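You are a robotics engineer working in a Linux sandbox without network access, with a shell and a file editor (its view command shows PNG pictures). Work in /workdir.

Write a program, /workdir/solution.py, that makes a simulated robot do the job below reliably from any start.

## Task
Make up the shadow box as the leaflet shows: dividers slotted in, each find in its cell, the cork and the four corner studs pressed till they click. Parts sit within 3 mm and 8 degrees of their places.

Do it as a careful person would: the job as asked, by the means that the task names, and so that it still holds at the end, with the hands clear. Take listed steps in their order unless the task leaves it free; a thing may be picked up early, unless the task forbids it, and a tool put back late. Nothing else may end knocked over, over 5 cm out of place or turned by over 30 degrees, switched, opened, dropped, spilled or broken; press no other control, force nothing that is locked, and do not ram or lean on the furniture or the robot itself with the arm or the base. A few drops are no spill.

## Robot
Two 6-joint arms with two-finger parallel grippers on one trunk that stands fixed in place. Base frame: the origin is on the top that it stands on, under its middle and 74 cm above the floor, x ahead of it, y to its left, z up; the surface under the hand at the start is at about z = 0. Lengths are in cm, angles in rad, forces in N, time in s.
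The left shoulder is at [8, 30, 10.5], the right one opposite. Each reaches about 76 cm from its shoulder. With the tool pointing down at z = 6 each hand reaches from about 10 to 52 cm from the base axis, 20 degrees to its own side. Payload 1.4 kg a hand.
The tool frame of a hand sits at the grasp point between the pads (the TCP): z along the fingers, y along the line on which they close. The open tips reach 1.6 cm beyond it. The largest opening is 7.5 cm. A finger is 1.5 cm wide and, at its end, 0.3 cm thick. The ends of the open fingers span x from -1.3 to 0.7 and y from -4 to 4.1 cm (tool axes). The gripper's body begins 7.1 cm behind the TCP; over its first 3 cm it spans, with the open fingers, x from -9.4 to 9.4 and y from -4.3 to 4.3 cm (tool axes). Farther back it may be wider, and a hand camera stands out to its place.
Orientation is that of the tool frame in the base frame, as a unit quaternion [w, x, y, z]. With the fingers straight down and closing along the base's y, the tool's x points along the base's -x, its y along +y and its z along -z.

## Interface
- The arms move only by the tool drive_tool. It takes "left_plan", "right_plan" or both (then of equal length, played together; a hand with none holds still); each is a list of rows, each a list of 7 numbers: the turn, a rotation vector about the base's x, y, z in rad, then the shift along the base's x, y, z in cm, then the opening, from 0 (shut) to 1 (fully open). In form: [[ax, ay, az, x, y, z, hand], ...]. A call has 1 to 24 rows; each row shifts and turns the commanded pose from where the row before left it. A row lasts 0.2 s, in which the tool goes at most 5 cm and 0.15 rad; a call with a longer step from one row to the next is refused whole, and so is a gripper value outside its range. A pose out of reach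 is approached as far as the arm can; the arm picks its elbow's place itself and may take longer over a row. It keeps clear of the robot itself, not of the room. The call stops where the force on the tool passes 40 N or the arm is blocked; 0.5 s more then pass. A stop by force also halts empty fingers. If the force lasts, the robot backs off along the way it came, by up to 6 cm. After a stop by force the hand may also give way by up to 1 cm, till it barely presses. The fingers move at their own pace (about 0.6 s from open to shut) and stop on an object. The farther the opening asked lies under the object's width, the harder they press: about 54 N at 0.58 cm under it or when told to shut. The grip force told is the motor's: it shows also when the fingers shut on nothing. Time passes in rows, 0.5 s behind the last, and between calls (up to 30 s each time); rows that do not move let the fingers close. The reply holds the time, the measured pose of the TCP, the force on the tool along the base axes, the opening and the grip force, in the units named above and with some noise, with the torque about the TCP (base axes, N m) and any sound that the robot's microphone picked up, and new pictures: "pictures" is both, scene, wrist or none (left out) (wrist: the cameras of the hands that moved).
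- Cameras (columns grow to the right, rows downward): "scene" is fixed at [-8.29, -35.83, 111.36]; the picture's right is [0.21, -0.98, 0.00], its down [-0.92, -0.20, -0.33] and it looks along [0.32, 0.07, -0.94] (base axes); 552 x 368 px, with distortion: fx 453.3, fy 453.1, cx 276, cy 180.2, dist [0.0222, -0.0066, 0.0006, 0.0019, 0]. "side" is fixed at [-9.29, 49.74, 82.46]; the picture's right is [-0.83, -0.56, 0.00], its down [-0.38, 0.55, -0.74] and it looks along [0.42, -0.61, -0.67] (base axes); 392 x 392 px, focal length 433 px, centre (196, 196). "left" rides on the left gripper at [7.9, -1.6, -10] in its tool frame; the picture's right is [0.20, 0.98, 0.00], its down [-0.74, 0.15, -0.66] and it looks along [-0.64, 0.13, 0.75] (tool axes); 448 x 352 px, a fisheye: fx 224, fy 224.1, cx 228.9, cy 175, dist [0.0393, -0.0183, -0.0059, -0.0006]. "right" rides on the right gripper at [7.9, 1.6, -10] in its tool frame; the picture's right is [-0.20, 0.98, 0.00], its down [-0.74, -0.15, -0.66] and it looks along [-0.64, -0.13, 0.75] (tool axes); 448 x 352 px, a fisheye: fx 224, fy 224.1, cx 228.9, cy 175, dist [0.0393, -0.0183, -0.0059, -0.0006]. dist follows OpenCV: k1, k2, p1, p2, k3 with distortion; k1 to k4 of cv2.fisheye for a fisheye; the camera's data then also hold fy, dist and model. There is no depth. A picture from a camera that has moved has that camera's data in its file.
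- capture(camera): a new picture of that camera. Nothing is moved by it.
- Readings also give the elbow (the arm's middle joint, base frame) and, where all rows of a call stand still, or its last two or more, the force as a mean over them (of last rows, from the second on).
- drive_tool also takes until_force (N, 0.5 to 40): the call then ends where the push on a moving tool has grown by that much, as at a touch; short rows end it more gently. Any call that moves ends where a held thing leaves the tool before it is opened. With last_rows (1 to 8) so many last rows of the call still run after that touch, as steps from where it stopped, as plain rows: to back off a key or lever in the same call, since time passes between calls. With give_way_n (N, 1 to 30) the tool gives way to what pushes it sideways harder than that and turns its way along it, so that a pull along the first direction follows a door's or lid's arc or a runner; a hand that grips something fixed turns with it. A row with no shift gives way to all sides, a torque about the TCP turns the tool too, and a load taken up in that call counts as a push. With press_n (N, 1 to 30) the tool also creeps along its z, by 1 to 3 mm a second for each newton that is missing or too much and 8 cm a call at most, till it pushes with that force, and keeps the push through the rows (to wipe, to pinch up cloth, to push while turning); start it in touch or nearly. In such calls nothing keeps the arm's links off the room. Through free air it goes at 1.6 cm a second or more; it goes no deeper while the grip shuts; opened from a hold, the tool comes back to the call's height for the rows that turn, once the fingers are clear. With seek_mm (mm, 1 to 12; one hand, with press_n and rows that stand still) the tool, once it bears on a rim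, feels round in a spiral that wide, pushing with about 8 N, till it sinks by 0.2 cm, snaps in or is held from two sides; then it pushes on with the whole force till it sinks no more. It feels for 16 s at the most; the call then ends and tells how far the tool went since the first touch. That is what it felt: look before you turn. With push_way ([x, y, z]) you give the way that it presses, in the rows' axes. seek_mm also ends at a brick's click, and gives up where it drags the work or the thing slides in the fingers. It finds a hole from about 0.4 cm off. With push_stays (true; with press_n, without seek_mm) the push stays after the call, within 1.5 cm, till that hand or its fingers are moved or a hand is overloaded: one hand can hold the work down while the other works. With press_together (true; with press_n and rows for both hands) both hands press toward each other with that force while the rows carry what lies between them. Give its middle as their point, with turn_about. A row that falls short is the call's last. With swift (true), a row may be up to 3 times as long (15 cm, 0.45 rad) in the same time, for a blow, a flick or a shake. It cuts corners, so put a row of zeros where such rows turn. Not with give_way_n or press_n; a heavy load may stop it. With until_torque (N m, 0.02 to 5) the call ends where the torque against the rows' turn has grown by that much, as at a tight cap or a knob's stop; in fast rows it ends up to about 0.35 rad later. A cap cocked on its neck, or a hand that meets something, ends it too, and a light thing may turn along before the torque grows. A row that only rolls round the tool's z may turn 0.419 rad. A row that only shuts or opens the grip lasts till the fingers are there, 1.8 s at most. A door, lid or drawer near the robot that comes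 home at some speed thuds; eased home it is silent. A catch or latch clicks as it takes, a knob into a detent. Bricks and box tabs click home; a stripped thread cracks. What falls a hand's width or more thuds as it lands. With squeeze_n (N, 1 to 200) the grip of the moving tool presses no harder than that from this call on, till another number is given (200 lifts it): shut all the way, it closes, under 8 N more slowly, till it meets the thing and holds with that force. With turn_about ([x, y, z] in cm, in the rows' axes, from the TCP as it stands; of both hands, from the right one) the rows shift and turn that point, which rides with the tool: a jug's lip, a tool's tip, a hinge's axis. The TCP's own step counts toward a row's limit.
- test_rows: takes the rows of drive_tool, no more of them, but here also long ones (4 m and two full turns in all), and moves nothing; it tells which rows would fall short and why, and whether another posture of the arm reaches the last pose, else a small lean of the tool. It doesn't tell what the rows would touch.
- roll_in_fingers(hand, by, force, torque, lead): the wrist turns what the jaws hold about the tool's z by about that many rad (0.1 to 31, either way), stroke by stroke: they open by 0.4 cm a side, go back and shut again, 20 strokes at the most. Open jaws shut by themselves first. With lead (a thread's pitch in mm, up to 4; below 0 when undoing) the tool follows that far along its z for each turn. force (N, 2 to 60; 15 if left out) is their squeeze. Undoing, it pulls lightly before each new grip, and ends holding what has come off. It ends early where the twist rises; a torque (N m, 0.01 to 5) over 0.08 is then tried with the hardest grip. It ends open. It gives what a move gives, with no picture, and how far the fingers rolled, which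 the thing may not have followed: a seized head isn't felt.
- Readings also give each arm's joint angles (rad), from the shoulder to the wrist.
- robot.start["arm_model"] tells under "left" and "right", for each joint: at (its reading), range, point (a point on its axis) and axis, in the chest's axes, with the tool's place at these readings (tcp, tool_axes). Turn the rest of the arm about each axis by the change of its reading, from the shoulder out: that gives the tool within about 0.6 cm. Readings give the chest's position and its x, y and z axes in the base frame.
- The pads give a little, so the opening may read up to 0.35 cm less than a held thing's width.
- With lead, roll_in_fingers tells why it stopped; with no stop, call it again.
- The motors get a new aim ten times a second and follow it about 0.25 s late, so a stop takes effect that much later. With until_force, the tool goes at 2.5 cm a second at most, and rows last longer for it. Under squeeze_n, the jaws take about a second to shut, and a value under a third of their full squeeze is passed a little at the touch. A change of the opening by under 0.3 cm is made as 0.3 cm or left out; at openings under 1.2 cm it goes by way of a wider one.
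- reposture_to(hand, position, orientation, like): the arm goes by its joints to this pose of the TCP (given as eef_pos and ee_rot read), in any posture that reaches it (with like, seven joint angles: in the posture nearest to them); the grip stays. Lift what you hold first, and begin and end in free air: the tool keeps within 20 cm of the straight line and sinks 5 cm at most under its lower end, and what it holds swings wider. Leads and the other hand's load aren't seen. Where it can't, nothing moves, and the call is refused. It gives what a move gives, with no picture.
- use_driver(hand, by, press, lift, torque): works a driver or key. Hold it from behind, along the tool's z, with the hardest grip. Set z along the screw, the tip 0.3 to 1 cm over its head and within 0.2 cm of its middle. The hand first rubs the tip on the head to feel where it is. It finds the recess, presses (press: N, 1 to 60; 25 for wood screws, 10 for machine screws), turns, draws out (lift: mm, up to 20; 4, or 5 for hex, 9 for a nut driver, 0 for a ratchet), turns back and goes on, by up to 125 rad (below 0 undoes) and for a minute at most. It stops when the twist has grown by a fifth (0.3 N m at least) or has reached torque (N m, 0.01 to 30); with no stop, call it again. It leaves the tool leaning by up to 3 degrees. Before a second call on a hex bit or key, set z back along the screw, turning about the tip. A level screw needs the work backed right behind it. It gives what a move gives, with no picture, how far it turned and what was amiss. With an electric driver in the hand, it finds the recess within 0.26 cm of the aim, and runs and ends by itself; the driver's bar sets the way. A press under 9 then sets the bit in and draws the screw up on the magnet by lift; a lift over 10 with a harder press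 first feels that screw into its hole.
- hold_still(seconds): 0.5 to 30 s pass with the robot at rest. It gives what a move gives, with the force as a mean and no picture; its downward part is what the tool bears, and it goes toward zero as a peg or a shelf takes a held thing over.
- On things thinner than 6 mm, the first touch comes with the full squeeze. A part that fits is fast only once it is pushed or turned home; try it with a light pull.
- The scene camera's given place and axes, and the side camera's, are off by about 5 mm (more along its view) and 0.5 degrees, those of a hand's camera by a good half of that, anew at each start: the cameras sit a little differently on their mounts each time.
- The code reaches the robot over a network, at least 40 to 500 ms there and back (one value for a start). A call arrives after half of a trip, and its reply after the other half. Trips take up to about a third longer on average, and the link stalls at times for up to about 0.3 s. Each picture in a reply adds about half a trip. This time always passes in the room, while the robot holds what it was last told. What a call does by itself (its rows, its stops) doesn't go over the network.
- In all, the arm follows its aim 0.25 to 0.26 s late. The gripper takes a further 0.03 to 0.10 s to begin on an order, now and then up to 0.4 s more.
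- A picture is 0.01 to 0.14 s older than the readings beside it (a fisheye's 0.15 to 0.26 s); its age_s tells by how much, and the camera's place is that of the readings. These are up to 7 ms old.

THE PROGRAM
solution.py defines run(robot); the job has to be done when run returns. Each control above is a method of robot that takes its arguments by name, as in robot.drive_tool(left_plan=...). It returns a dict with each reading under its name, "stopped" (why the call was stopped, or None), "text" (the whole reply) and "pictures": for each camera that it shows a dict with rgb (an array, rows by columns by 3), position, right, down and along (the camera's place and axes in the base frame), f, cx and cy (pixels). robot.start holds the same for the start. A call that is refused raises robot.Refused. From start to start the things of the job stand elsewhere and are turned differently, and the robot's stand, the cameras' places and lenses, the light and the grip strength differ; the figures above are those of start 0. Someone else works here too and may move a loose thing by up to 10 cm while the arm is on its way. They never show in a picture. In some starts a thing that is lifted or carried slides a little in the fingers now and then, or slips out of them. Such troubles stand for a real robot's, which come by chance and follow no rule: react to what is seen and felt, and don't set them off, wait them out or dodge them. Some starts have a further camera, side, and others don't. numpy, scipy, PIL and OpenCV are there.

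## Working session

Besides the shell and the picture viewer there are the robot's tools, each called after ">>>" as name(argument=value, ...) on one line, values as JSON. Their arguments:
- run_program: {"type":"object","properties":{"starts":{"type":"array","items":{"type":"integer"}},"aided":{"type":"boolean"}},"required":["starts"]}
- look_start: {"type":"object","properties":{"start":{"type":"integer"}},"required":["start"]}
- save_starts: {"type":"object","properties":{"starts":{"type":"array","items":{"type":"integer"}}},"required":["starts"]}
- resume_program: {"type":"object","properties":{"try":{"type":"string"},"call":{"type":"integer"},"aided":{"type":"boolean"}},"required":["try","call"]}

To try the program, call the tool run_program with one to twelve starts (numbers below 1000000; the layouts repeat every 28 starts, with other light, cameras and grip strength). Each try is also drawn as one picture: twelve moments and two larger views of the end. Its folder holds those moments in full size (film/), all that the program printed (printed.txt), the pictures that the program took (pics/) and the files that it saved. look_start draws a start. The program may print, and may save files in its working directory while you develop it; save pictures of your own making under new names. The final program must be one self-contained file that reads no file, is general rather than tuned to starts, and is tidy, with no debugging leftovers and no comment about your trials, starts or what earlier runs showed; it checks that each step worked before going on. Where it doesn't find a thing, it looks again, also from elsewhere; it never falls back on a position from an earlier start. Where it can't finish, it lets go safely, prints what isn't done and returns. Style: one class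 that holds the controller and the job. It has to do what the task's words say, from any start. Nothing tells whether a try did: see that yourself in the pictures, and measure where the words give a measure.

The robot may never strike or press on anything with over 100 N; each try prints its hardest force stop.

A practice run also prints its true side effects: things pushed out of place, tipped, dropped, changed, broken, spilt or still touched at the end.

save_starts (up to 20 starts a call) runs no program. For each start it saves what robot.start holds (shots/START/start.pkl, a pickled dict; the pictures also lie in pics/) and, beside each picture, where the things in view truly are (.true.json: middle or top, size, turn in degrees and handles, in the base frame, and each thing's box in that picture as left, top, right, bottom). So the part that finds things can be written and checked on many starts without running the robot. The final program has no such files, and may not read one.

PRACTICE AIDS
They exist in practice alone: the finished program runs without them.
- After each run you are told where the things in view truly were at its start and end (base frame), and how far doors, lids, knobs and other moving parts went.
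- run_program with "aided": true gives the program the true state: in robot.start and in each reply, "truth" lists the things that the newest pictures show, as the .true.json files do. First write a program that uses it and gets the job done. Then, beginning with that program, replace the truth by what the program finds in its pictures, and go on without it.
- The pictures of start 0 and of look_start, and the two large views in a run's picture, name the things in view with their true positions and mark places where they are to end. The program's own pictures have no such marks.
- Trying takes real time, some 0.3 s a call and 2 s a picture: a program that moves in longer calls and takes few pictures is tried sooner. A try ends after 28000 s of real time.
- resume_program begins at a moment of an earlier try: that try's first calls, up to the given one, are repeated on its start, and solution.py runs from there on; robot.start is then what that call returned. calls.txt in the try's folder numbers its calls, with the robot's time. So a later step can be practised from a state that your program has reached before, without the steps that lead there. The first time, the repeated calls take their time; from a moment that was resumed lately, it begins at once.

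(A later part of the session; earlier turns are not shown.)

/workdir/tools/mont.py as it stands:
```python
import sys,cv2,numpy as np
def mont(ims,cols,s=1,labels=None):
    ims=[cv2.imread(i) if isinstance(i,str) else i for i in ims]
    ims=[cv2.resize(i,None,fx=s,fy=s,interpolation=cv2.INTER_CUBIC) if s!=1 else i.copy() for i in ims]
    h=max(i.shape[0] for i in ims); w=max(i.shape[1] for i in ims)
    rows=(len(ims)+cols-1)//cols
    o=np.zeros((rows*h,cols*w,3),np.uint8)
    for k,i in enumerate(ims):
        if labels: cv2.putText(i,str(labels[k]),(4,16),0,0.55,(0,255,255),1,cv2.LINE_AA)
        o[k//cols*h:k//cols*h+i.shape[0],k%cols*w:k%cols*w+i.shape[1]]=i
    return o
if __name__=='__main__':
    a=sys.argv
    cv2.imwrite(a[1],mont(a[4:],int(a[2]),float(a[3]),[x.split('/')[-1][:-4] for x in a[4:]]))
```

View /workdir/v/a.png

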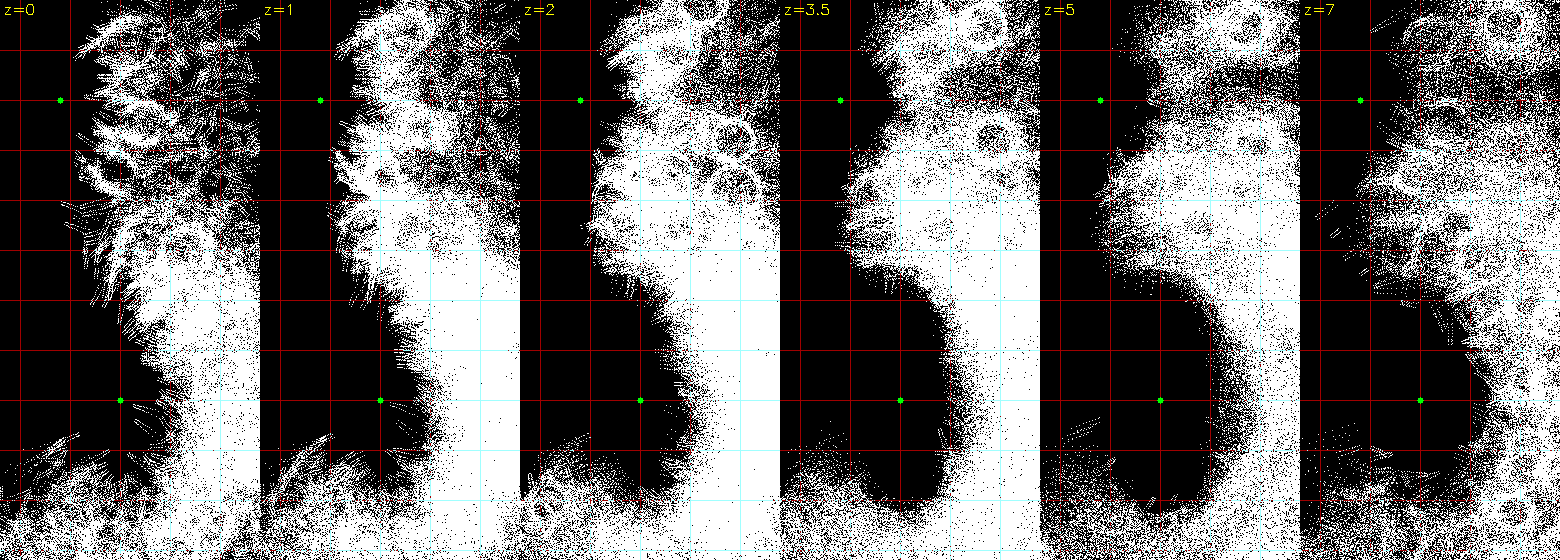

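```bash
cd /workdir; ls; wc -l src/*; cat tools/sol_full.py; cat tools/lib.py; cat tools/devjob.py
```

```text
build
pics
runs
shots
solution.py
src
start0
tools
v
  104 src/a_geometry.py
  116 src/b_arm.py
  103 src/c_models.py
  146 src/d_vision.py
  212 src/e_things.py
  189 src/f_search.py
  405 src/m_job.py
  100 src/n_find.py
   91 src/o_plan.py
  119 src/p_pick.py
  224 src/q_put.py
 1809 total
import sys; sys.path.insert(0,'/workdir/tools')
from devjob import *
import resource
def run(robot):
    job=Dev(Rec(robot)); job.patience=14; job.log(SOURCE); job.survey()
    for kind in KINDS:
        if not job.install(kind):
            print('failed',kind.name)
            if job.held: break
    hand=min(HANDS,key=lambda h:norm(SHOULDER[h][:2]-job.box()[:2,3]))
    job.park(OTHER[hand]); job.log('FINAL')
    for q in job.box_views(hand,3):
        view=job.look_from(hand,q,FULL_OPENING)
        for part in job.parts:
            if view and part.seat is not None: job.check_seat(part,view)
    job.park('left'); job.park('right')
    u=resource.getrusage(resource.RUSAGE_SELF); job.log('cpu',u.ru_utime,'mem',u.ru_maxrss)
# dev loader: executes the source pieces in one namespace
import glob as _g, pickle, sys, time, json, os
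import hashlib as _h
_src=''.join(open(_f).read() for _f in sorted(_g.glob('/workdir/src/[a-z]_*.py'))) if not os.environ.get('SRC') else open(os.environ['SRC']).read()
_f='/workdir/build/all_%s.py'%_h.md5(_src.encode()).hexdigest()[:6]
if not os.path.exists(_f): open(_f,'w').write(_src)
exec(compile(_src,_f,'exec'),globals()); SOURCE=_f
np.set_printoptions(precision=3,suppress=True,linewidth=170)
from mont import mont
def draw(view,solid,T,s=3,others=(),im=None,col=(255,255,0),r=8):
    if im is None: im=cv2.resize(np.clip(view.image,0,255).astype(np.uint8)[...,::-1],None,fx=s,fy=s,interpolation=cv2.INTER_CUBIC)
    for u in seen_edges(view,solid,T,others)[1]: cv2.circle(im,tuple(int(v) for v in ((u+.5)*s-.5)*8),r,col,-1,cv2.LINE_AA,3)
    return im
def crop(im,uv,s,half):
    c=((np.asarray(uv)+.5)*s).astype(int); h=int(half*s); p=cv2.copyMakeBorder(im,h,h,h,h,cv2.BORDER_CONSTANT)
    c=np.clip(c,0,[im.shape[1],im.shape[0]]); return p[c[1]:c[1]+2*h,c[0]:c[0]+2*h][::-1,::-1].copy()
# logging subclass for practice runs
from dev import *
def f(a,n=2): return '['+' '.join(f'%.{n}f'%x for x in np.ravel(a))+']'
class Dev(ShadowBoxJob):
    target=None
    def log(s,*a):
        with open('log.txt','a') as o: print(f"#{s.robot.n} t{s.reply['time']:.0f}",*a,file=o)
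    def snap(s,name):
        d={k:v for k,v in s.__dict__.items() if k not in('robot','views','reply','lastbox')}
        d['parts']=[Record(**{**vars(p),'kind':Record(name=p.kind.name)}) for p in s.parts]
        if s.held: d['held']=Record(**{**vars(s.held),'part':[i for i,p in enumerate(s.parts) if p is s.held.part][0]})
        pickle.dump(d,open(f'snap_{s.robot.n}_{name}.pkl','wb'))
    def drive(s,hand,poses=(),**k):
        ok=super().drive(hand,poses,**k)
        extra=[l for l in s.reply['text'].split('\n') if not l.startswith(('left_','right_','chest','time','left joints','right joints','stops so far'))]
        if not ok or extra: s.log('drive',ok,s.reply['stopped'],extra)
        return ok
    def miss(s,hand):
        if not(s.held and s.target is not None and s.seen is not None): return ''
        T=s.tool(hand); P=T@s.held.pose; G=s.seen@s.target; d=flat_pose(0,0,-yaw_of(T))[:3,:3]@(P[:3,3]-G[:3,3])
        return 'miss '+f(d)+' %.0f'%(offset(G,P)[5]*1e3)
    def settle(s,hand,T,tol,*a,**k):
        n=s.robot.n; ok=super().settle(hand,T,tol,*a,**k); h=s.tool(hand)
        s.log(' settle',ok,'n',s.robot.n-n,'err',f(h[:3,3]-T[:3,3]),s.miss(hand)); return ok
    def glide(s,hand,T,push=0,**k):
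        ok=super().glide(hand,T,push,**k); s.log(' glide',sys._getframe(1).f_code.co_name,push or '','err',f(s.tool(hand)[:3,3]-T[:3,3]),'F',f(s.reply[hand+'_force'],0),s.miss(hand)); return ok
    def calibrate(s,close):
        ok=super().calibrate(close); s.log('calibrate',ok,len(close),f(s.state[BOX_STATE])); return ok
    def take_stock(s,views):
        super().take_stock(views); s.log('STOCK missing',[p.kind.name for p in s.parts if s.place_of(p) is None]); s.snap('stock')
    def plan_for(s,parts):
        p=super().plan_for(parts); s.snap('plan')
        s.log('PLAN',*( (p.part.kind.name,p.hand,'lean %.0f'%(np.arcsin(norm(p.grip[:2,2]))/DEG),'cost %.1f'%p.cost,'from',f(p.part.pose[:2,3],0),'to',f(p.target[:2,3],0),'relay' if p.seat is None else '') if p else [None])); return p
    def measure(s,part,view,where,*a,**k):
        r=super().measure(part,view,where,*a,**k)
        if sys._getframe(1).f_code.co_name in('sight','pick_up'): s.log(' measure',part.kind.name,'%.2f'%r.rating,f(offset(where,r.place)[[0,1,2,5]]))
        return r
    def feel_table(s,hand,T):
        h=super().feel_table(hand,T); s.log(' table',h and round(h,2)); return h
    def close_on(s,plan,where):
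        ok=super().close_on(plan,where); s.log(' close',ok,s.reply[plan.hand+'_opening'],s.reply[plan.hand+'_finger_force'],f(offset(inverse(plan.grip),s.held.pose)[:3]) if ok else ''); s.snap('close'); return ok
    def fit_held(s,view):
        b=s.held.pose; ok=super().fit_held(view); r=s.held.last; s.log(' held merit %.2f n %d'%(r.merit,r.count),f(s.held.pose[:3,3]-b[:3,3]),f(offset(b,s.held.pose)[3:]*1e3,0),'SLID' if s.held.doubt else '',s.miss(view.hand))
        s.pic(view,'held',[(s.held.part.kind.solid,r.pose,())]); return ok
    def bear_on(s,e):
        super().bear_on(e); s.log(' BLOCKED excess %.2f'%e,s.miss(s.held.hand))
    def fit_box(s,view,others=(),**k):
        r=super().fit_box(view,others,**k)
        if sys._getframe(1).f_code.co_name=='fitted':
            o=offset(s.box(),s.camera(view.hand,view.q)@r.pose); s.log(' box share %.2f n %d'%(r.share,r.count),f(o[:3]),f(o[3:]*1e3,0)); s.lastbox=(BOX,r.pose,others)
        return r
    def sight_box(s,view):
        s.seen=super().sight_box(view); return s.seen
    def pic(s,view,name,items):
        with open('fits.pkl','ab') as o: pickle.dump((s.robot.n,name,view.hand,view.gripper,items+[getattr(s,'lastbox',None)]),o)
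    def check_seat(s,part,view):
        c=super().check_seat(part,view)
        s.log('SEATED',part.kind.name,*(('rating %.2f share %.2f n %d'%(c.rating,c.share,c.count),f(c.miss[:3]),f(c.miss[3:]*1e3,0)) if c else ()))
        if c: s.pic(view,'seated',[(part.kind.solid,c.pose,())])
        return c
    def insert(s,seat,box):
        s.target=seat; ok=super().insert(seat,box); s.log('insert',ok,s.miss(s.held.hand)); s.target=None; return ok
    def pick_up(s,plan):
        ok=super().pick_up(plan); s.log('pick',ok); return ok
for _n in 'lose look_again look_everywhere set_down find_box_again deliver'.split():
    def _w(s,*a,_n=_n,**k):
        if _n!='deliver': s.log(_n.upper())
        r=getattr(ShadowBoxJob,_n)(s,*a,**k)
        if _n!='deliver' or not r: s.log(' ',_n,'->',r)
        return r
    setattr(Dev,_n,_w)
class Abort(Exception): pass
_old=Dev.log
def _log(s,*a):
    _old(s,*a)
    if a and a[0] in ('LOSE','LOOK_EVERYWHERE','SET_DOWN','LOOK_AGAIN','FIND_BOX_AGAIN'):
        s.troubles=getattr(s,'troubles',0)+1
        if s.troubles>getattr(s,'patience',99): raise Abort()
Dev.log=_log
```

```bash
cd /workdir; cat src/a_geometry.py src/b_arm.py
```

```text
"""Make up the shadow box: slot in the dividers, set each find in its cell, press in the cork and the studs.

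The hand cameras do the measuring. Each arm is calibrated against the box, each part is fitted as a
solid model on the table, in the fingers and in its place, and the soft arm is servoed onto the target.
Lengths are in cm and angles in rad; poses are 4 x 4 matrices.
"""
from functools import lru_cache
from types import SimpleNamespace as Record

import cv2
import numpy as np
from scipy.ndimage import gaussian_filter1d
from scipy.optimize import linear_sum_assignment

cv2.setNumThreads(1)
norm = np.linalg.norm
DEG = np.pi / 180
HANDS = ("left", "right")
OTHER = {"left": "right", "right": "left"}


# ---------------------------------------------------------------------------------------------- poses

def pose(place=(0, 0, 0), turn=(0, 0, 0)):
    """The pose at a place, turned by a rotation vector."""
    T = np.eye(4)
    T[:3, :3] = cv2.Rodrigues(np.array(turn, float))[0]
    T[:3, 3] = place
    return T


def flat_pose(x, y, yaw=0.0, z=0.0):
    return pose((x, y, z), (0, 0, yaw))


def inverse(T):
    out = np.eye(4)
    out[:3, :3] = T[:3, :3].T
    out[:3, 3] = -T[:3, 3] @ T[:3, :3]
    return out


def apply(T, points):
    return np.asarray(points) @ T[:3, :3].T + T[:3, 3]


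def turn_of(T):
    """The rotation vector of a pose."""
    return cv2.Rodrigues(T[:3, :3])[0].ravel()


def offset(A, B):
    """Pose B in the axes of pose A, as [shift, turn]."""
    D = inverse(A) @ B
    return np.r_[D[:3, 3], turn_of(D)]


def nudged(T, step):
    """The pose moved by [shift, turn] in its own axes."""
    return T @ pose(step[:3], step[3:])


def shifted(T, shift):
    """The pose moved along the axes that it is given in."""
    return pose(shift) @ T


def raised(T, height):
    return shifted(T, (0, 0, height))


def yaw_of(T):
    return np.arctan2(T[1, 0], T[0, 0])


def tilt_of(T):
    return np.arccos(np.clip(T[2, 2], -1, 1))


def levelled(T, z=0.0):
    return flat_pose(T[0, 3], T[1, 3], yaw_of(T), z)


def wrap(angle, period=2 * np.pi):
    return (angle + period / 2) % period - period / 2


def tool_pose(place, yaw, lean=0.0):
    """The tool pointing down, its camera looking along yaw, its fingers leaning that way by lean."""
    return pose(place, (0, 0, yaw)) @ pose(turn=(0, np.pi - lean, 0))


def pose_from_reading(place, quaternion):
    w, v = quaternion[0], np.array(quaternion[1:], float)
    return pose(place, v / max(norm(v), 1e-9) * 2 * np.arctan2(norm(v), w))


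def pose_from_axes(place, axes):
    u, _, vt = np.linalg.svd(np.array(axes, float).T)
    T = pose(place)
    T[:3, :3] = u @ vt
    return T


# ------------------------------------------------------------------------------------------------ arm

SHOULDER = {"left": np.array([6, 30, 10.5]), "right": np.array([6, -30, 10.5])}
MIRROR = {"left": np.diag([1.0, -1, 1, 1]), "right": np.eye(4)}
JOINT_LOW = np.array([-2.583, -1.536, 0.035, -1.536, 0.035, -2.059])
JOINT_HIGH = np.array([3.019, 2.059, 3.054, 1.536, 3.107, 2.059])
JOINT_STIFFNESS = np.array([8000, 8000, 6500, 750, 1000, 1000])  # N cm per rad
UPPER_ARM, FOREARM, WRIST = 26.4, np.array([-6, 0, 24.5]), 7.4
TCP_FROM_WRIST = np.array([4.4, 0, 16.63])
CAMERA_MOUNT = pose_from_axes((7.88, 1.63, -10), [(-0.203, 0.9792, 0), (-0.7384, -0.153, -0.6568),
                                                  (-0.6431, -0.1334, 0.754)])
CAMERA = {"right": CAMERA_MOUNT, "left": MIRROR["left"] @ CAMERA_MOUNT @ np.diag([-1.0, 1, 1, 1])}
FULL_OPENING = 7.5
TIP = 1.6  # how far the fingertips reach beyond the TCP
QUARTER_TURN = pose(turn=(-np.pi / 2, 0, 0))


def forward(hand, q):
    """The poses of the upper arm, the forearm, the wrist and the tool at these joint angles."""
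    upper = pose(turn=(0, 0, q[0])) @ pose((2, 0, 0), (0, q[1], 0))
    fore = upper @ pose((0, 0, UPPER_ARM), (0, q[2], 0))
    wrist = fore @ pose(FOREARM, (0, q[3], 0))
    tool = wrist @ pose((0, 0, WRIST), (q[4], 0, 0)) @ pose(turn=(0, q[5], 0)) @ QUARTER_TURN @ pose(TCP_FROM_WRIST)
    return pose(SHOULDER[hand]) @ MIRROR[hand] @ np.array([upper, fore, wrist, tool]) @ MIRROR[hand]


def joints_for(hand, T):
    """The joint angles that give this tool pose, or None where it is too far."""
    T = MIRROR[hand] @ shifted(T, -SHOULDER[hand]) @ MIRROR[hand]
    wrist = apply(T, -TCP_FROM_WRIST)
    azimuth = np.arctan2(wrist[1], wrist[0])
    T = pose(turn=(0, 0, -azimuth)) @ T
    pitch, swing = np.arctan2(T[0, 2], T[2, 2]) % (2 * np.pi), np.arccos(np.clip(T[1, 2], -1, 1))
    roll = (pose(turn=(0, pitch, 0)) @ pose(turn=(swing, 0, 0))).T[:3, :3] @ T[:3, 0]
    out, up = np.hypot(*wrist[:2]) - 2 - WRIST * np.sin(pitch), wrist[2] - WRIST * np.cos(pitch)
    length = norm(FOREARM)
    cosine = (out ** 2 + up ** 2 - UPPER_ARM ** 2 - length ** 2) / (2 * UPPER_ARM * length)
    if abs(cosine) > 1:
        return None
    bend = np.arccos(cosine)
    shoulder = np.arctan2(out, up) - np.arctan2(length * np.sin(bend), UPPER_ARM + length * cosine)
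    elbow = bend - np.arctan2(FOREARM[0], FOREARM[2])
    return np.array([azimuth, shoulder, elbow, pitch - shoulder - elbow, swing, np.arctan2(-roll[2], roll[0])])


def joint_margin(q):
    """How far the joints are from their ends and the elbow from being stretched."""
    return -1.0 if q is None else min((q - JOINT_LOW).min(), (JOINT_HIGH - q).min(), q[2] - 0.45)


def joint_errors(errors, q):
    """How far the links stand from the motors' readings: six offsets and four sags under gravity."""
    upper, fore, hand = np.sin(np.cumsum(q[1:4]))
    return errors[:6] + [0, errors[6] * upper + errors[7] * fore, errors[8] * fore, errors[9] * hand, 0, 0]


def finger_points(opening, sections):
    """Corners of both fingers in the tool's axes; a section is (z, back x, thickness)."""
    return np.array([[[(x, side * (opening / 2 + y), z) for x in (0.66, back) for y in (0, thickness)]
                      for z, back, thickness in sections] for side in (-1, 1)])


FINGER_SECTIONS = [(1.6, -0.5, 0.27), (0.7, -1.25, 0.39), (-0.3, -2.1, 0.56), (-1.25, -3.0, 0.73), (-3.2, -4.7, 1.55),
                   (-5.3, -6.4, 2.45), (-7.2, -8.0, 2.45)]
TIP_CORNERS = np.array([(0.63, 0, TIP), (-0.5, 0, TIP), (-3.0, 0, -1.25)])
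# Spheres round the links: (index in forward(), x, y, z, radius).
LINK_SPHERES = np.array([(0, 0, 0, 3, 4.5), (0, 0, 0, 8, 4), (0, 0, 0, 13, 4), (0, 0, 0, 19, 4.2), (0, 0, 0, 26.4, 5),
                         (1, -6, 0, 3, 4.8), (1, -6, 0, 11, 3.8), (1, -6, 0, 18, 3.8),
                         (2, 0, 0, 0, 4.2), (2, 0, 0, 7.4, 4), (2, -6, 0, 7.7, 3.3), (3, -4.4, 0, -12, 3.5), (3, 3.5, 0, -11.5, 1.5),
                         *[(3, 9.2, y, -11.8, 1.8) for y in (-1.7, 1.7)],
                         *[(3, x, y, -8.2, 2.4) for x in (-7.4, -1) for y in (-2.6, 2.6)]])
HAND_SPHERES = LINK_SPHERES[:, 0] >= 2
FINGER_SPHERES = np.array([(x, y, z, radius) for y in (-1.7, 1.7) for x, z, radius in ((0, 0.3, 1.2), (-0.8, -3.2, 2.5), (-4, -5.2, 2.8))])
# The arms' feet and the mast: (x, y, z, radius).
FIXED_SPHERES = np.array([*[(6, y, z, 4.8) for y in (-30, 30) for z in (2, 6.5, 11)], (0, 0, 1, 5.8), (0, 0, 6, 4.7),
                          *[(-0.37 * (z - 8), 0, z, 2.8) for z in range(12, 64, 4)]])
# How much wider than these spheres the robot takes its parts to be when it keeps clear of itself.
HAND_GUARD = np.array([0, 0, 1.3, 0, 0, -1.5, -1.5, 1.8, 1.8, 1.4, 1.4] + [-0.8, 0.3, 0.6] * 2)
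BODY_GUARD = np.array([0, 0, 2.5] * 2 + [1.2, -0.7] + [0.3] * 13 + [0.9] + [-1.1] * 4)
PARKED = np.array([0, -0.35, 1.35, 0.5, np.pi / 2, 0])


def link_spheres(links):
    """The spheres round an arm whose links stand at these poses, as rows of (x, y, z, radius)."""
    frames = links[LINK_SPHERES[:, 0].astype(int)]
    return np.c_[np.einsum("nij,nj->ni", frames[:, :3, :3], LINK_SPHERES[:, 1:4]) + frames[:, :3, 3], LINK_SPHERES[:, 4]]


def finger_spheres(links):
    return np.c_[apply(links[3], FINGER_SPHERES[:, :3]), FINGER_SPHERES[:, 3]]


def sphere_gaps(some, others):
    return norm(some[:, None, :3] - others[:, :3], axis=2) - some[:, 3:] - others[:, 3]


def body_gaps(links):
    """The gaps from the spheres round the hand to those round the feet, the mast and its own upper arm."""
    arm = link_spheres(links)
    return sphere_gaps(np.vstack([arm[HAND_SPHERES], finger_spheres(links)]), np.vstack([FIXED_SPHERES, arm[LINK_SPHERES[:, 0] == 0]]))


def guard_gap(hand, q):
    """About how far the arm is from where the robot would refuse to take it."""
    return (body_gaps(forward(hand, q)) - HAND_GUARD[:, None] - BODY_GUARD).min()


def finger_cloud(opening):
    """Points all over the lower part of both fingers, in the tool's axes."""
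    sections = np.array(FINGER_SECTIONS)[::-1].T
    z = TIP - np.array([0, 0.3, 0.6, 1, 1.4, 1.9, 2.4, 3, 3.7, 4.5])
    x = np.linspace(0.66, np.interp(z, sections[0], sections[1]), 7)
    y = opening / 2 + np.outer([0, 1], np.interp(z, sections[0], sections[2]))
    return np.stack(np.broadcast_arrays(x[:, None], np.r_[y, -y], z), -1).reshape(-1, 3)
```

```bash
cd /workdir; cat src/m_job.py
```

```text
# ------------------------------------------------------------------------------------ the controller

# The calibration state: per arm ten joint errors and the camera's [shift, turn] on its mount; then the box.
ERRORS = {"left": slice(0, 10), "right": slice(16, 26)}
MOUNT = {"left": slice(10, 16), "right": slice(26, 32)}
BOX_STATE = slice(32, 36)  # x, y, yaw, z
STATE_SPREAD = np.array(([0.03] * 6 + [0.015] * 4 + [0.2, 0.2, 0.45] + [0.005] * 3) * 2 + [1.5, 1.5, 0.06, 0.05])
ARM_NOISE = np.array([0.05] * 3 + [0.003] * 3)  # what the arm's model leaves unexplained, at the tool
CLEAR_HEIGHT = 5.2  # above everything that lies on the table
PARKED_HEIGHT = 40  # the least height of a parked tool
CARRY_HEIGHT = 5.9  # of a carried part's bottom
LEANS = np.array([0, 10, -10, 20, -20, 30, -30, 38, 45]) * DEG
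TAPS = [(0, 0), (0, 0), (0.07, 0), (-0.07, 0), (0, 0.07), (0, -0.07), (0.14, 0), (-0.14, 0), (0.09, 0.09), (-0.09, -0.09),
        (0.09, -0.09), (-0.09, 0.09)]  # where to try a seat, along the fingers' width and across it
GLIMPSED, FOUND = 0.3, 0.5  # the least ratings of a part seen from afar and from near by


def cheapest(plans):
    return min(filter(None, plans), key=lambda plan: plan.cost, default=None)


class ShadowBoxJob:
    """Controls the two arms and does the job."""

    def __init__(self, robot):
        self.robot, self.reply = robot, robot.start
        self.aim = {hand: self.reading(hand) for hand in HANDS}
        self.grip = {hand: min(FULL_OPENING, self.reply[hand + "_opening"]) for hand in HANDS}
        self.state, self.covariance = np.zeros(len(STATE_SPREAD)), np.diag(STATE_SPREAD ** 2)
        self.lag = {hand: np.zeros(6) for hand in HANDS}  # how far the joints come to rest short of their aim
        self.held = None  # the part in the fingers, its hand and its pose in the tool's axes
        self.lenses = {hand: lens_of(self.reply["pictures"][hand]) for hand in HANDS}
        self.views = []  # the latest pictures of all the table
        self.parts = [Record(kind=kind, pose=None, seat=None) for kind in KINDS for _ in kind.goals]
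        self.unreachable = []  # (hand, joint angles) that the robot would not take
        self.mirages = []  # (kind, spot) where a part seemed to be and wasn't
        self.leaflet = self.table = self.rack = None

    # ---- where things are

    def reading(self, hand):
        return pose_from_reading(self.reply[hand + "_eef_pos"], self.reply[hand + "_ee_rot"])

    def angles(self, hand):
        """The joint angles by the motors, worked out from the finer reading of the tool's pose."""
        q = joints_for(hand, self.reading(hand))
        return np.delete(self.reply[hand + "_joint angles"], 2) if q is None else q

    def links(self, hand, q=None, state=None):
        q, state = self.angles(hand) if q is None else q, self.state if state is None else state
        return forward(hand, q + joint_errors(state[ERRORS[hand]], q))

    def tool(self, hand, q=None, state=None):
        """The true pose of the tool."""
        return self.links(hand, q, state)[3]

    def mount(self, hand, state=None):
        """The camera's pose in the tool's axes."""
        return nudged(CAMERA[hand], (self.state if state is None else state)[MOUNT[hand]])

    def camera(self, hand, q=None, state=None):
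        return self.tool(hand, q, state) @ self.mount(hand, state)

    def box(self, state=None):
        return flat_pose(*(self.state if state is None else state)[BOX_STATE])

    def angles_for(self, hand, T):
        """The motor angles that truly bring the tool to this pose, or None."""
        q = joints_for(hand, T)
        if q is None:
            return None
        errors = self.state[ERRORS[hand]]
        return q - joint_errors(errors, q - joint_errors(errors, q))

    def place_of(self, part):
        """Where a part stands, loose or in the box; None while it is held or not found."""
        return part.pose if part.seat is None else self.box() @ part.seat

    def in_box(self, where):
        return (abs(offset(self.box(), where)[:2]) < (BOX_LENGTH, BOX_WIDTH)).all()

    def obstacles(self, but=None):
        """The models and poses of what lies on the table."""
        found = [(BOX, self.box()), (RACK, self.rack)] + [(part.kind.solid, self.place_of(part)) for part in self.parts if part is not but]
        return [(solid, where) for solid, where in found if where is not None]

    def gap_to_things(self, points, but=None):
        """Each point's distance from the nearest thing on the table, up to a few cm."""
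        gaps = np.full(len(points), 6.0)
        for solid, where in self.obstacles(but):
            local = apply(inverse(where), points)
            if norm(local, axis=1).min() < solid.reach + 6:
                gaps = np.minimum(gaps, distance_to(solid, local))
        return gaps

    def clearance(self, hand, q, other_q=None, loaded=True):
        """The arm's least distance from the leaflet, the table's edge, the rest of the robot and things below."""
        links = self.links(hand, q)
        arm = link_spheres(links)
        spheres = np.vstack([arm, finger_spheres(links)])
        low = arm[arm[:, 2] - arm[:, 3] < CLEAR_HEIGHT]
        gaps = [body_gaps(links) + 2 * (np.arange(len(BODY_GUARD)) >= len(FIXED_SPHERES))]
        if loaded and self.held and self.held.hand == hand:
            load = apply(links[3] @ self.held.pose, np.c_[np.linspace(-1, 1, 7) * self.held.part.kind.radius, np.zeros((7, 2))])
            spheres = np.vstack([spheres, np.c_[load + (0, 0, 1), np.ones(7)]])
            low = np.vstack([low, np.c_[load, np.full(7, 0.6)][load[:, 2] < CLEAR_HEIGHT]])
            gaps.append(sphere_gaps(spheres[-7:], FIXED_SPHERES))
        centres, radii = spheres[:, :3], spheres[:, 3]
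        gaps += [leaflet_gap(apply(inverse(self.leaflet), centres)) - radii - 1,
                 (self.table[:, 2] - centres[:, :2] @ self.table[:, :2].T).min(1) - radii,
                 sphere_gaps(spheres, link_spheres(self.links(OTHER[hand], other_q))) - 1]
        if len(low):
            gaps.append(np.minimum(low[:, 2], self.gap_to_things(low[:, :3])) - low[:, 3])
        return min(gap.min() for gap in gaps)

    # ---- moving

    def rows_through(self, hand, poses, step=4.9, turn_step=0.148):
        """The rows that lead from the hand's aim through these poses of its readings."""
        rows, last = [], self.aim[hand]
        for T in poses:
            turn, shift = turn_of(T @ inverse(last)), T[:3, 3] - last[:3, 3]
            count = int(max(norm(turn) / turn_step, norm(shift) / step)) + 1
            rows += [[*(turn / count).tolist(), *(shift / count).tolist(), self.grip[hand] / FULL_OPENING]] * count
            last = T
        return rows

    def drive(self, hand, poses=(), grip=None, still=0, step=4.9, picture=False, **options):
        """Command the tool through these poses of its readings, at most step a row. Tells whether all rows ran."""
        self.grip[hand] = self.grip[hand] if grip is None else float(np.clip(grip, 0, FULL_OPENING))
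        rows = self.rows_through(hand, poses, step)
        rows += [[0.0] * 6 + [self.grip[hand] / FULL_OPENING]] * max(still, not rows)
        while rows:
            batch, rows = rows[:24], rows[24:]
            shown = {"pictures": "wrist"} if picture and not rows else {}
            self.reply = self.robot.drive_tool(**{hand + "_plan": batch}, **shown, **options)
            if self.reply["stopped"] or "out of reach" in self.reply["text"]:
                self.aim[hand] = self.reading(hand)
                return False
        self.aim[hand] = poses[-1] if len(poses) else self.aim[hand]
        return True

    def in_reach(self, hand, path):
        """Whether the robot would take the arm through these joint angles."""
        some = [path[i] for i in np.unique(np.linspace(0, len(path) - 1, 24).round().astype(int))]
        rows = self.rows_through(hand, [forward(hand, q)[3] for q in some], np.inf, np.inf)
        return "fall short" not in self.robot.test_rows(**{hand + "_plan": rows})["text"]

    def leg(self, hand, start, goal):
        """Joint angles, one set a row, that lead from start to goal with the tool's height changing evenly."""
        ends = [forward(hand, q)[3] for q in (start, goal)]
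        probes = [forward(hand, start + (goal - start) * share)[3] for share in np.linspace(0, 1, 7)]
        steps = np.array([offset(a, b) for a, b in zip(probes, probes[1:])])
        count = int(6 * max(norm(steps[:, :3], axis=1).max() / 4, norm(steps[:, 3:], axis=1).max() / 0.14)) + 1
        shares = np.clip((np.arange(count + 1) + 0.5) / count, 0, 1)
        path = []
        for share in shares[:-1]:
            q = start + (goal - start) * share
            T = forward(hand, q)[3]
            dip = ends[0][2, 3] + (ends[1][2, 3] - ends[0][2, 3]) * share - T[2, 3]
            lifted = joints_for(hand, raised(T, dip)) if dip > 0 and T[2, 3] < 16 else q
            path.append(lifted if joint_margin(lifted) > 0.01 else q)
        return path + [goal]

    def route(self, hand, start, goal, onward):
        """A clear path between two sets of joint angles, drawn in toward the shoulder where need be, or None."""
        def drawn_in(q, roll):
            return np.array([q[0], -0.12, 1.85, 1.41, np.pi / 2, roll])

        needed = min(0.0, self.clearance(hand, start), self.clearance(hand, goal)) - 0.3
        middle = (start + goal) / 2
        for stops in ([], [drawn_in(middle, middle[5])], [drawn_in(start, start[5])], [drawn_in(goal, goal[5])],
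                      [drawn_in(start, start[5]), drawn_in(goal, goal[5])],
                      [np.r_[start[0], 0.1, 1.6, 1.2, np.pi / 2, start[5]], np.r_[goal[0], 0.1, 1.6, 1.2, np.pi / 2, goal[5]]]):
            corners = [start, *stops, goal]
            path = [q for a, b in zip(corners, corners[1:]) for q in self.leg(hand, a, b)]
            if all(self.clearance(hand, q) > needed for q in path) and self.in_reach(hand, [*path, *onward]):
                return path
        return None

    def travel(self, hand, goal, onward=(), **options):
        """Take the arm through free air to these joint angles, if it can go on to those onward. Tells whether it got there."""
        path = self.route(hand, self.angles(hand), goal, onward)
        return path is not None and self.drive(hand, [forward(hand, q)[3] for q in path], **options)

    def park(self, hand):
        """Fold the arm up out of the other's way."""
        if self.reading(hand)[2, 3] > PARKED_HEIGHT:
            return True
        return any(self.clearance(hand, q) > 0 and self.travel(hand, q)
                   for q in (PARKED + [azimuth, 0, 0, 0, 0, 0] for azimuth in (-0.3, 0, 0.4, -0.8)))

    def glide(self, hand, T, push=0.0, **options):
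        """Move straight to a true pose of the tool, allowing for the joints' lag, and aim beyond it to push down there."""
        q = self.angles_for(hand, T)
        if q is None:
            return False
        _, slope = linearised(lambda angles: apply(self.tool(hand, angles), (0, 0, TIP))[2:], q)
        return self.drive(hand, [forward(hand, q + self.lag[hand] - push * slope[0] / JOINT_STIFFNESS)[3]], **options)

    def settle(self, hand, T, tolerance, lever=0.0, upright=0.6, run_up=0.8):
        """Bring the tool to a true pose within tolerance, also at lever from it; a miss in height counts by upright.

        The joints' friction leaves them short by an amount that depends on their way, so each try comes down
        on the pose in the same way, with every joint moving, and corrects the aim by what the last one missed.
        """
        goal, above = self.angles_for(hand, T), self.angles_for(hand, raised(T, run_up))
        if goal is None or above is None:
            return False
        way = np.where(above - goal < -0.003, -1, 1) * np.maximum(abs(above - goal), 0.014)
        for attempt in range(5):
            aim = goal + self.lag[hand]
            if not self.drive(hand, [forward(hand, aim + way * share)[3] for share in (1, 1, 0.45, 0)], still=2):
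                return False
            self.lag[hand] = np.clip(self.lag[hand] + (goal - self.angles(hand)) * (0.7 if attempt > 1 else 1), -0.04, 0.04)
            here = self.tool(hand)
            if norm([*(here[:3, 3] - T[:3, 3]) * (1, 1, upright), lever * turn_of(here @ inverse(T))[2]]) < tolerance * (1 + attempt / 4):
                break
        return True

    # ---- looking

    def view_of(self, name, picture):
        """A picture with what is needed to measure in it."""
        hand = name if name in HANDS else None
        view = Record(hand=hand, image=picture["rgb"].astype(np.float32), lens=lens_of(picture), gripper=None)
        view.tones = colours(view.image)
        if hand:
            view.q = self.angles(hand)
            view.camera = self.camera(hand)
            view.gripper = inverse(self.mount(hand)), self.reply[hand + "_opening"]
        else:
            view.camera = pose_from_axes(picture["position"], [picture[axis] for axis in ("right", "down", "along")])
        arms = [link_spheres(self.links(side))[~HAND_SPHERES | (side != hand)] for side in HANDS]
        view.clear = clear_pixels(view.lens, view.camera, np.vstack([FIXED_SPHERES, *arms]), view.gripper)
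        return view

    def look(self, name):
        """A new picture, or the one that came with the last move."""
        pictures = self.reply.get("pictures") or {}
        picture = pictures.pop(name, None) or self.robot.capture(camera=name)["pictures"][name]
        return self.view_of(name, picture)

    def look_from(self, hand, q, grip=None, onward=()):
        return self.look(hand) if self.travel(hand, q, onward, grip=grip, still=2, picture=True) else None

    def viewpoints(self, hand, heights):
        """Joint angles all round the arm from which its camera looks down on the table."""
        found = []
        side = -1 if hand == "left" else 1
        for azimuth in np.arange(-90, 106, 15) * DEG * side:
            for radius in (22, 29, 36, 42):
                place = SHOULDER[hand][:2] + radius * np.array([np.cos(azimuth), np.sin(azimuth)])
                for yaw, lean in ((0, 0), (-50, -10), (50, -10), (-95, -20), (95, -20)):
                    options = (self.angles_for(hand, tool_pose((*place, z), azimuth + yaw * DEG, lean * DEG)) for z in heights)
                    q = next((q for q in options if joint_margin(q) > 0.07), None)
                    if q is not None and self.clearance(hand, q) > 2 and guard_gap(hand, q) > 1:
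                        found.append(q)
        return found

    def shows(self, camera, view, points):
        """How well a camera at this pose, masked like the view, shows each point: 0 (not) to 1 (near, from above)."""
        local = apply(inverse(camera), points)
        distance = norm(local, axis=1)
        visible = sample(view.clear, project(view.lens, local)[None])[0] > 200
        return visible * np.clip((camera[2, 3] / distance - 0.5) * 4, 0, 1) * np.clip((55 - distance) / 15, 0, 1)

    def blank_view(self, hand, opening=FULL_OPENING):
        """The lens of a hand's camera and what the gripper leaves of its picture."""
        lens = self.lenses[hand]
        return Record(lens=lens, clear=clear_pixels(lens, np.eye(4), np.empty((0, 4)), (inverse(self.mount(hand)), opening)))

    def sweep(self, centre=None):
        """Picture all the table that the arms reach, or the part of it round a place. Returns the views."""
        spots = GRID[::3, ::3].reshape(-1, 2)
        spots = np.c_[spots, np.zeros(len(spots))]
        nearest = np.min([norm(spots[:, :2] - SHOULDER[hand][:2], axis=1) for hand in HANDS], 0)
        behind = apply(inverse(self.leaflet), spots)
        spots = spots[(nearest > 8) & (nearest < 64) & (spots[:, 0] > -4) & (behind[:, 0] < np.where(abs(behind[:, 1]) < 21, 0, 14))
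                      & ((self.table[:, 2] - spots[:, :2] @ self.table[:, :2].T).min(1) > 5)]
        if centre is not None:
            spots = spots[norm(spots[:, :2] - centre[:2, 3], axis=1) < 14]
        options = []
        for hand in HANDS:
            blank = self.blank_view(hand)
            options += [(hand, q, self.shows(self.camera(hand, q), blank, spots)) for q in self.viewpoints(hand, (14.5, 13, 11))]
        wanted, chosen = np.ones(len(spots)), []
        while options and len(chosen) < 14:
            best = max(options, key=lambda option: option[2] @ wanted)
            if best[2] @ wanted < min(10, len(spots) / 20):
                break
            chosen.append(best)
            wanted *= 1 - 0.9 * best[2]
        lower_first = sorted(HANDS, key=lambda hand: self.reading(hand)[2, 3] > PARKED_HEIGHT)
        return [view for hand in lower_first for view in self.tour(hand, [q for side, q, _ in chosen if side == hand])]

    def tour(self, hand, stops):
        """Pictures from each of these joint angles, the nearest first."""
        views, stops = [], list(stops)
        if stops:
            self.park(OTHER[hand])
        while stops:
            stops.sort(key=lambda q: norm(q - self.angles(hand)))
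            views.append(self.look_from(hand, stops.pop(0), FULL_OPENING))
        return [view for view in views if view]

    # ---- calibration

    def learn(self, clues):
        self.state, self.covariance = estimate(self.state, self.covariance, clues, self.state)

    def finger_clue(self, hand):
        """Where the camera sits on its mount, from the open fingers, which stand still in its pictures."""
        views = [view for view in self.views if view.hand == hand and view.gripper[1] > FULL_OPENING - 0.1]
        image = np.median([view.image for view in views], 0)
        steady = Record(image=image, lens=views[0].lens, clear=np.full(image.shape[:2], 255, np.uint8))
        found = fit(steady, OPEN_FINGERS, inverse(CAMERA[hand]), [0.3] * 3 + [0.005] * 3, (8, 6, 4, 3, 2, 1.5))
        trust = found.information * (found.share > 0.6)
        return lambda state: offset(found.pose, inverse(self.mount(hand, state))), trust

    def fit_box(self, view, others=(), flipped=False):
        """Fit the box in a hand's picture. The result also holds the clue that this gives on the state."""
        def expected(state):
            return inverse(self.camera(view.hand, view.q, state)) @ self.box(state)

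        guess = expected(self.state)
        _, J = linearised(lambda state: offset(guess, expected(state)), self.state)
        from_tool = inverse(self.tool(view.hand, view.q)) @ self.box()
        _, K = linearised(lambda step: offset(from_tool, nudged(np.eye(4), step) @ from_tool), np.zeros(6))
        noise = K @ np.diag(ARM_NOISE ** 2) @ K.T
        spread = J @ self.covariance @ J.T + noise
        doubt = np.sqrt(np.trace(spread[:3, :3]) + 100 * np.trace(spread[3:, 3:]))
        guess = guess @ flat_pose(0, 0, np.pi * flipped)
        starts = [guess] if doubt < 0.5 else scan(view, BOX, guess, min(11, 2 * doubt), np.arange(-10, 11, 2.5) * DEG, 0.4)[:1 + round(doubt)]
        fits = [fit(view, BOX, guess, spread * 4, (8, 6, 5, 4, 3, 2, 1.5), start, others) for start in starts or [guess]]
        found = max(fits, key=lambda each: each.count * each.share)
        trust = np.linalg.inv(np.linalg.inv(found.information + 1e-3 * np.eye(6)) * 4 + noise)
        found.clue = lambda state: offset(found.pose, expected(state)), trust
        found.good = found.share > 0.55 and found.count > 70
        return found

    def box_views(self, hand, count):
        """Joint angles, unlike each other, from which the hand's camera sees much of the box."""
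        points = apply(self.box(), CELL_POINTS)
        blank = self.blank_view(hand)
        options = [(self.shows(camera, blank, points).mean() * min(1.0, 26 / norm(camera[:3, 3] - points.mean(0))), q)
                   for q in self.viewpoints(hand, (9, 7.5)) for camera in [self.camera(hand, q)]]
        chosen = []
        while options and len(chosen) < count:
            chosen.append(max(options, key=lambda o: o[0] * min([1.5] + [norm(o[1] - q) for q in chosen]) ** 0.5)[1])
        return chosen

    def calibrate(self, close):
        """Work out each arm's errors and the box's pose from pictures of the fingers and of the box, close ones first.

        Tells whether the box stood still from the first close view to the last and both hands saw it well.
        """
        box = find_box(close)
        mean, covariance = np.r_[np.zeros(BOX_STATE.start), box[:2, 3], yaw_of(box), 0], np.diag(STATE_SPREAD ** 2)
        fingers = [self.finger_clue(hand) for hand in HANDS]
        self.state, self.covariance = estimate(mean, covariance, fingers, mean)
        if sum(self.fit_box(view, flipped=True).count - self.fit_box(view).count for view in self.best_of_box(close)[:4]) > 0:
            mean[BOX_STATE][2] += np.pi
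            self.state[BOX_STATE][2] += np.pi
        clues = {}
        for view in self.best_of_box(close) * 2 + self.best_of_box([view for view in self.views if view.hand]):
            found = None if id(view) in clues else self.fit_box(view)
            if found and found.good and (any(view is each for each in close) or surprise(found.clue, self.state) < 150):
                clues[id(view)] = found.clue
                self.state, self.covariance = estimate(mean, covariance, fingers + list(clues.values()), self.state)
        for view in self.views:
            if view.hand:
                view.camera = self.camera(view.hand, view.q)
        agreeing = [id(view) in clues and surprise(clues[id(view)], self.state) < 60 for view in close]
        return agreeing[0] and agreeing[-1] and {view.hand for view, good in zip(close, agreeing) if good} == set(HANDS)

    def best_of_box(self, views):
        """The views that show a fair part of the box, the best first."""
        points = apply(self.box(), CELL_POINTS)
        rated = [(self.shows(view.camera, view, points).mean(), view) for view in views]
        return [view for share, view in sorted(rated, key=lambda pair: -pair[0]) if share > 0.2]

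    def map_room(self):
        self.leaflet = find_leaflet(self.views)
        self.table = table_edge(self.views)

    def survey(self):
        """Find the leaflet, the table, the box and the parts, and calibrate both arms."""
        self.views = [self.look(name) for name in list(self.reply["pictures"])]
        self.map_room()
        box = find_box(self.views)
        self.state[BOX_STATE] = *box[:2, 3], yaw_of(box), 0
        self.views += self.sweep()
        box = find_box(self.views)
        self.state[BOX_STATE] = *box[:2, 3], yaw_of(box), 0
        for _ in range(3):
            right, left = (self.box_views(hand, 4) for hand in ("right", "left"))
            close = self.tour("right", right[:1]) + self.tour("right", right[1:]) + self.tour("left", left) + self.tour("right", right[:1])
            self.views += close
            if self.calibrate(close):
                break
        self.map_room()
        self.views = [view for view in self.views if view.hand]
        self.rack = find_rack(self.views, self.open_table(GRID, 4))
        self.take_stock(self.views)
```

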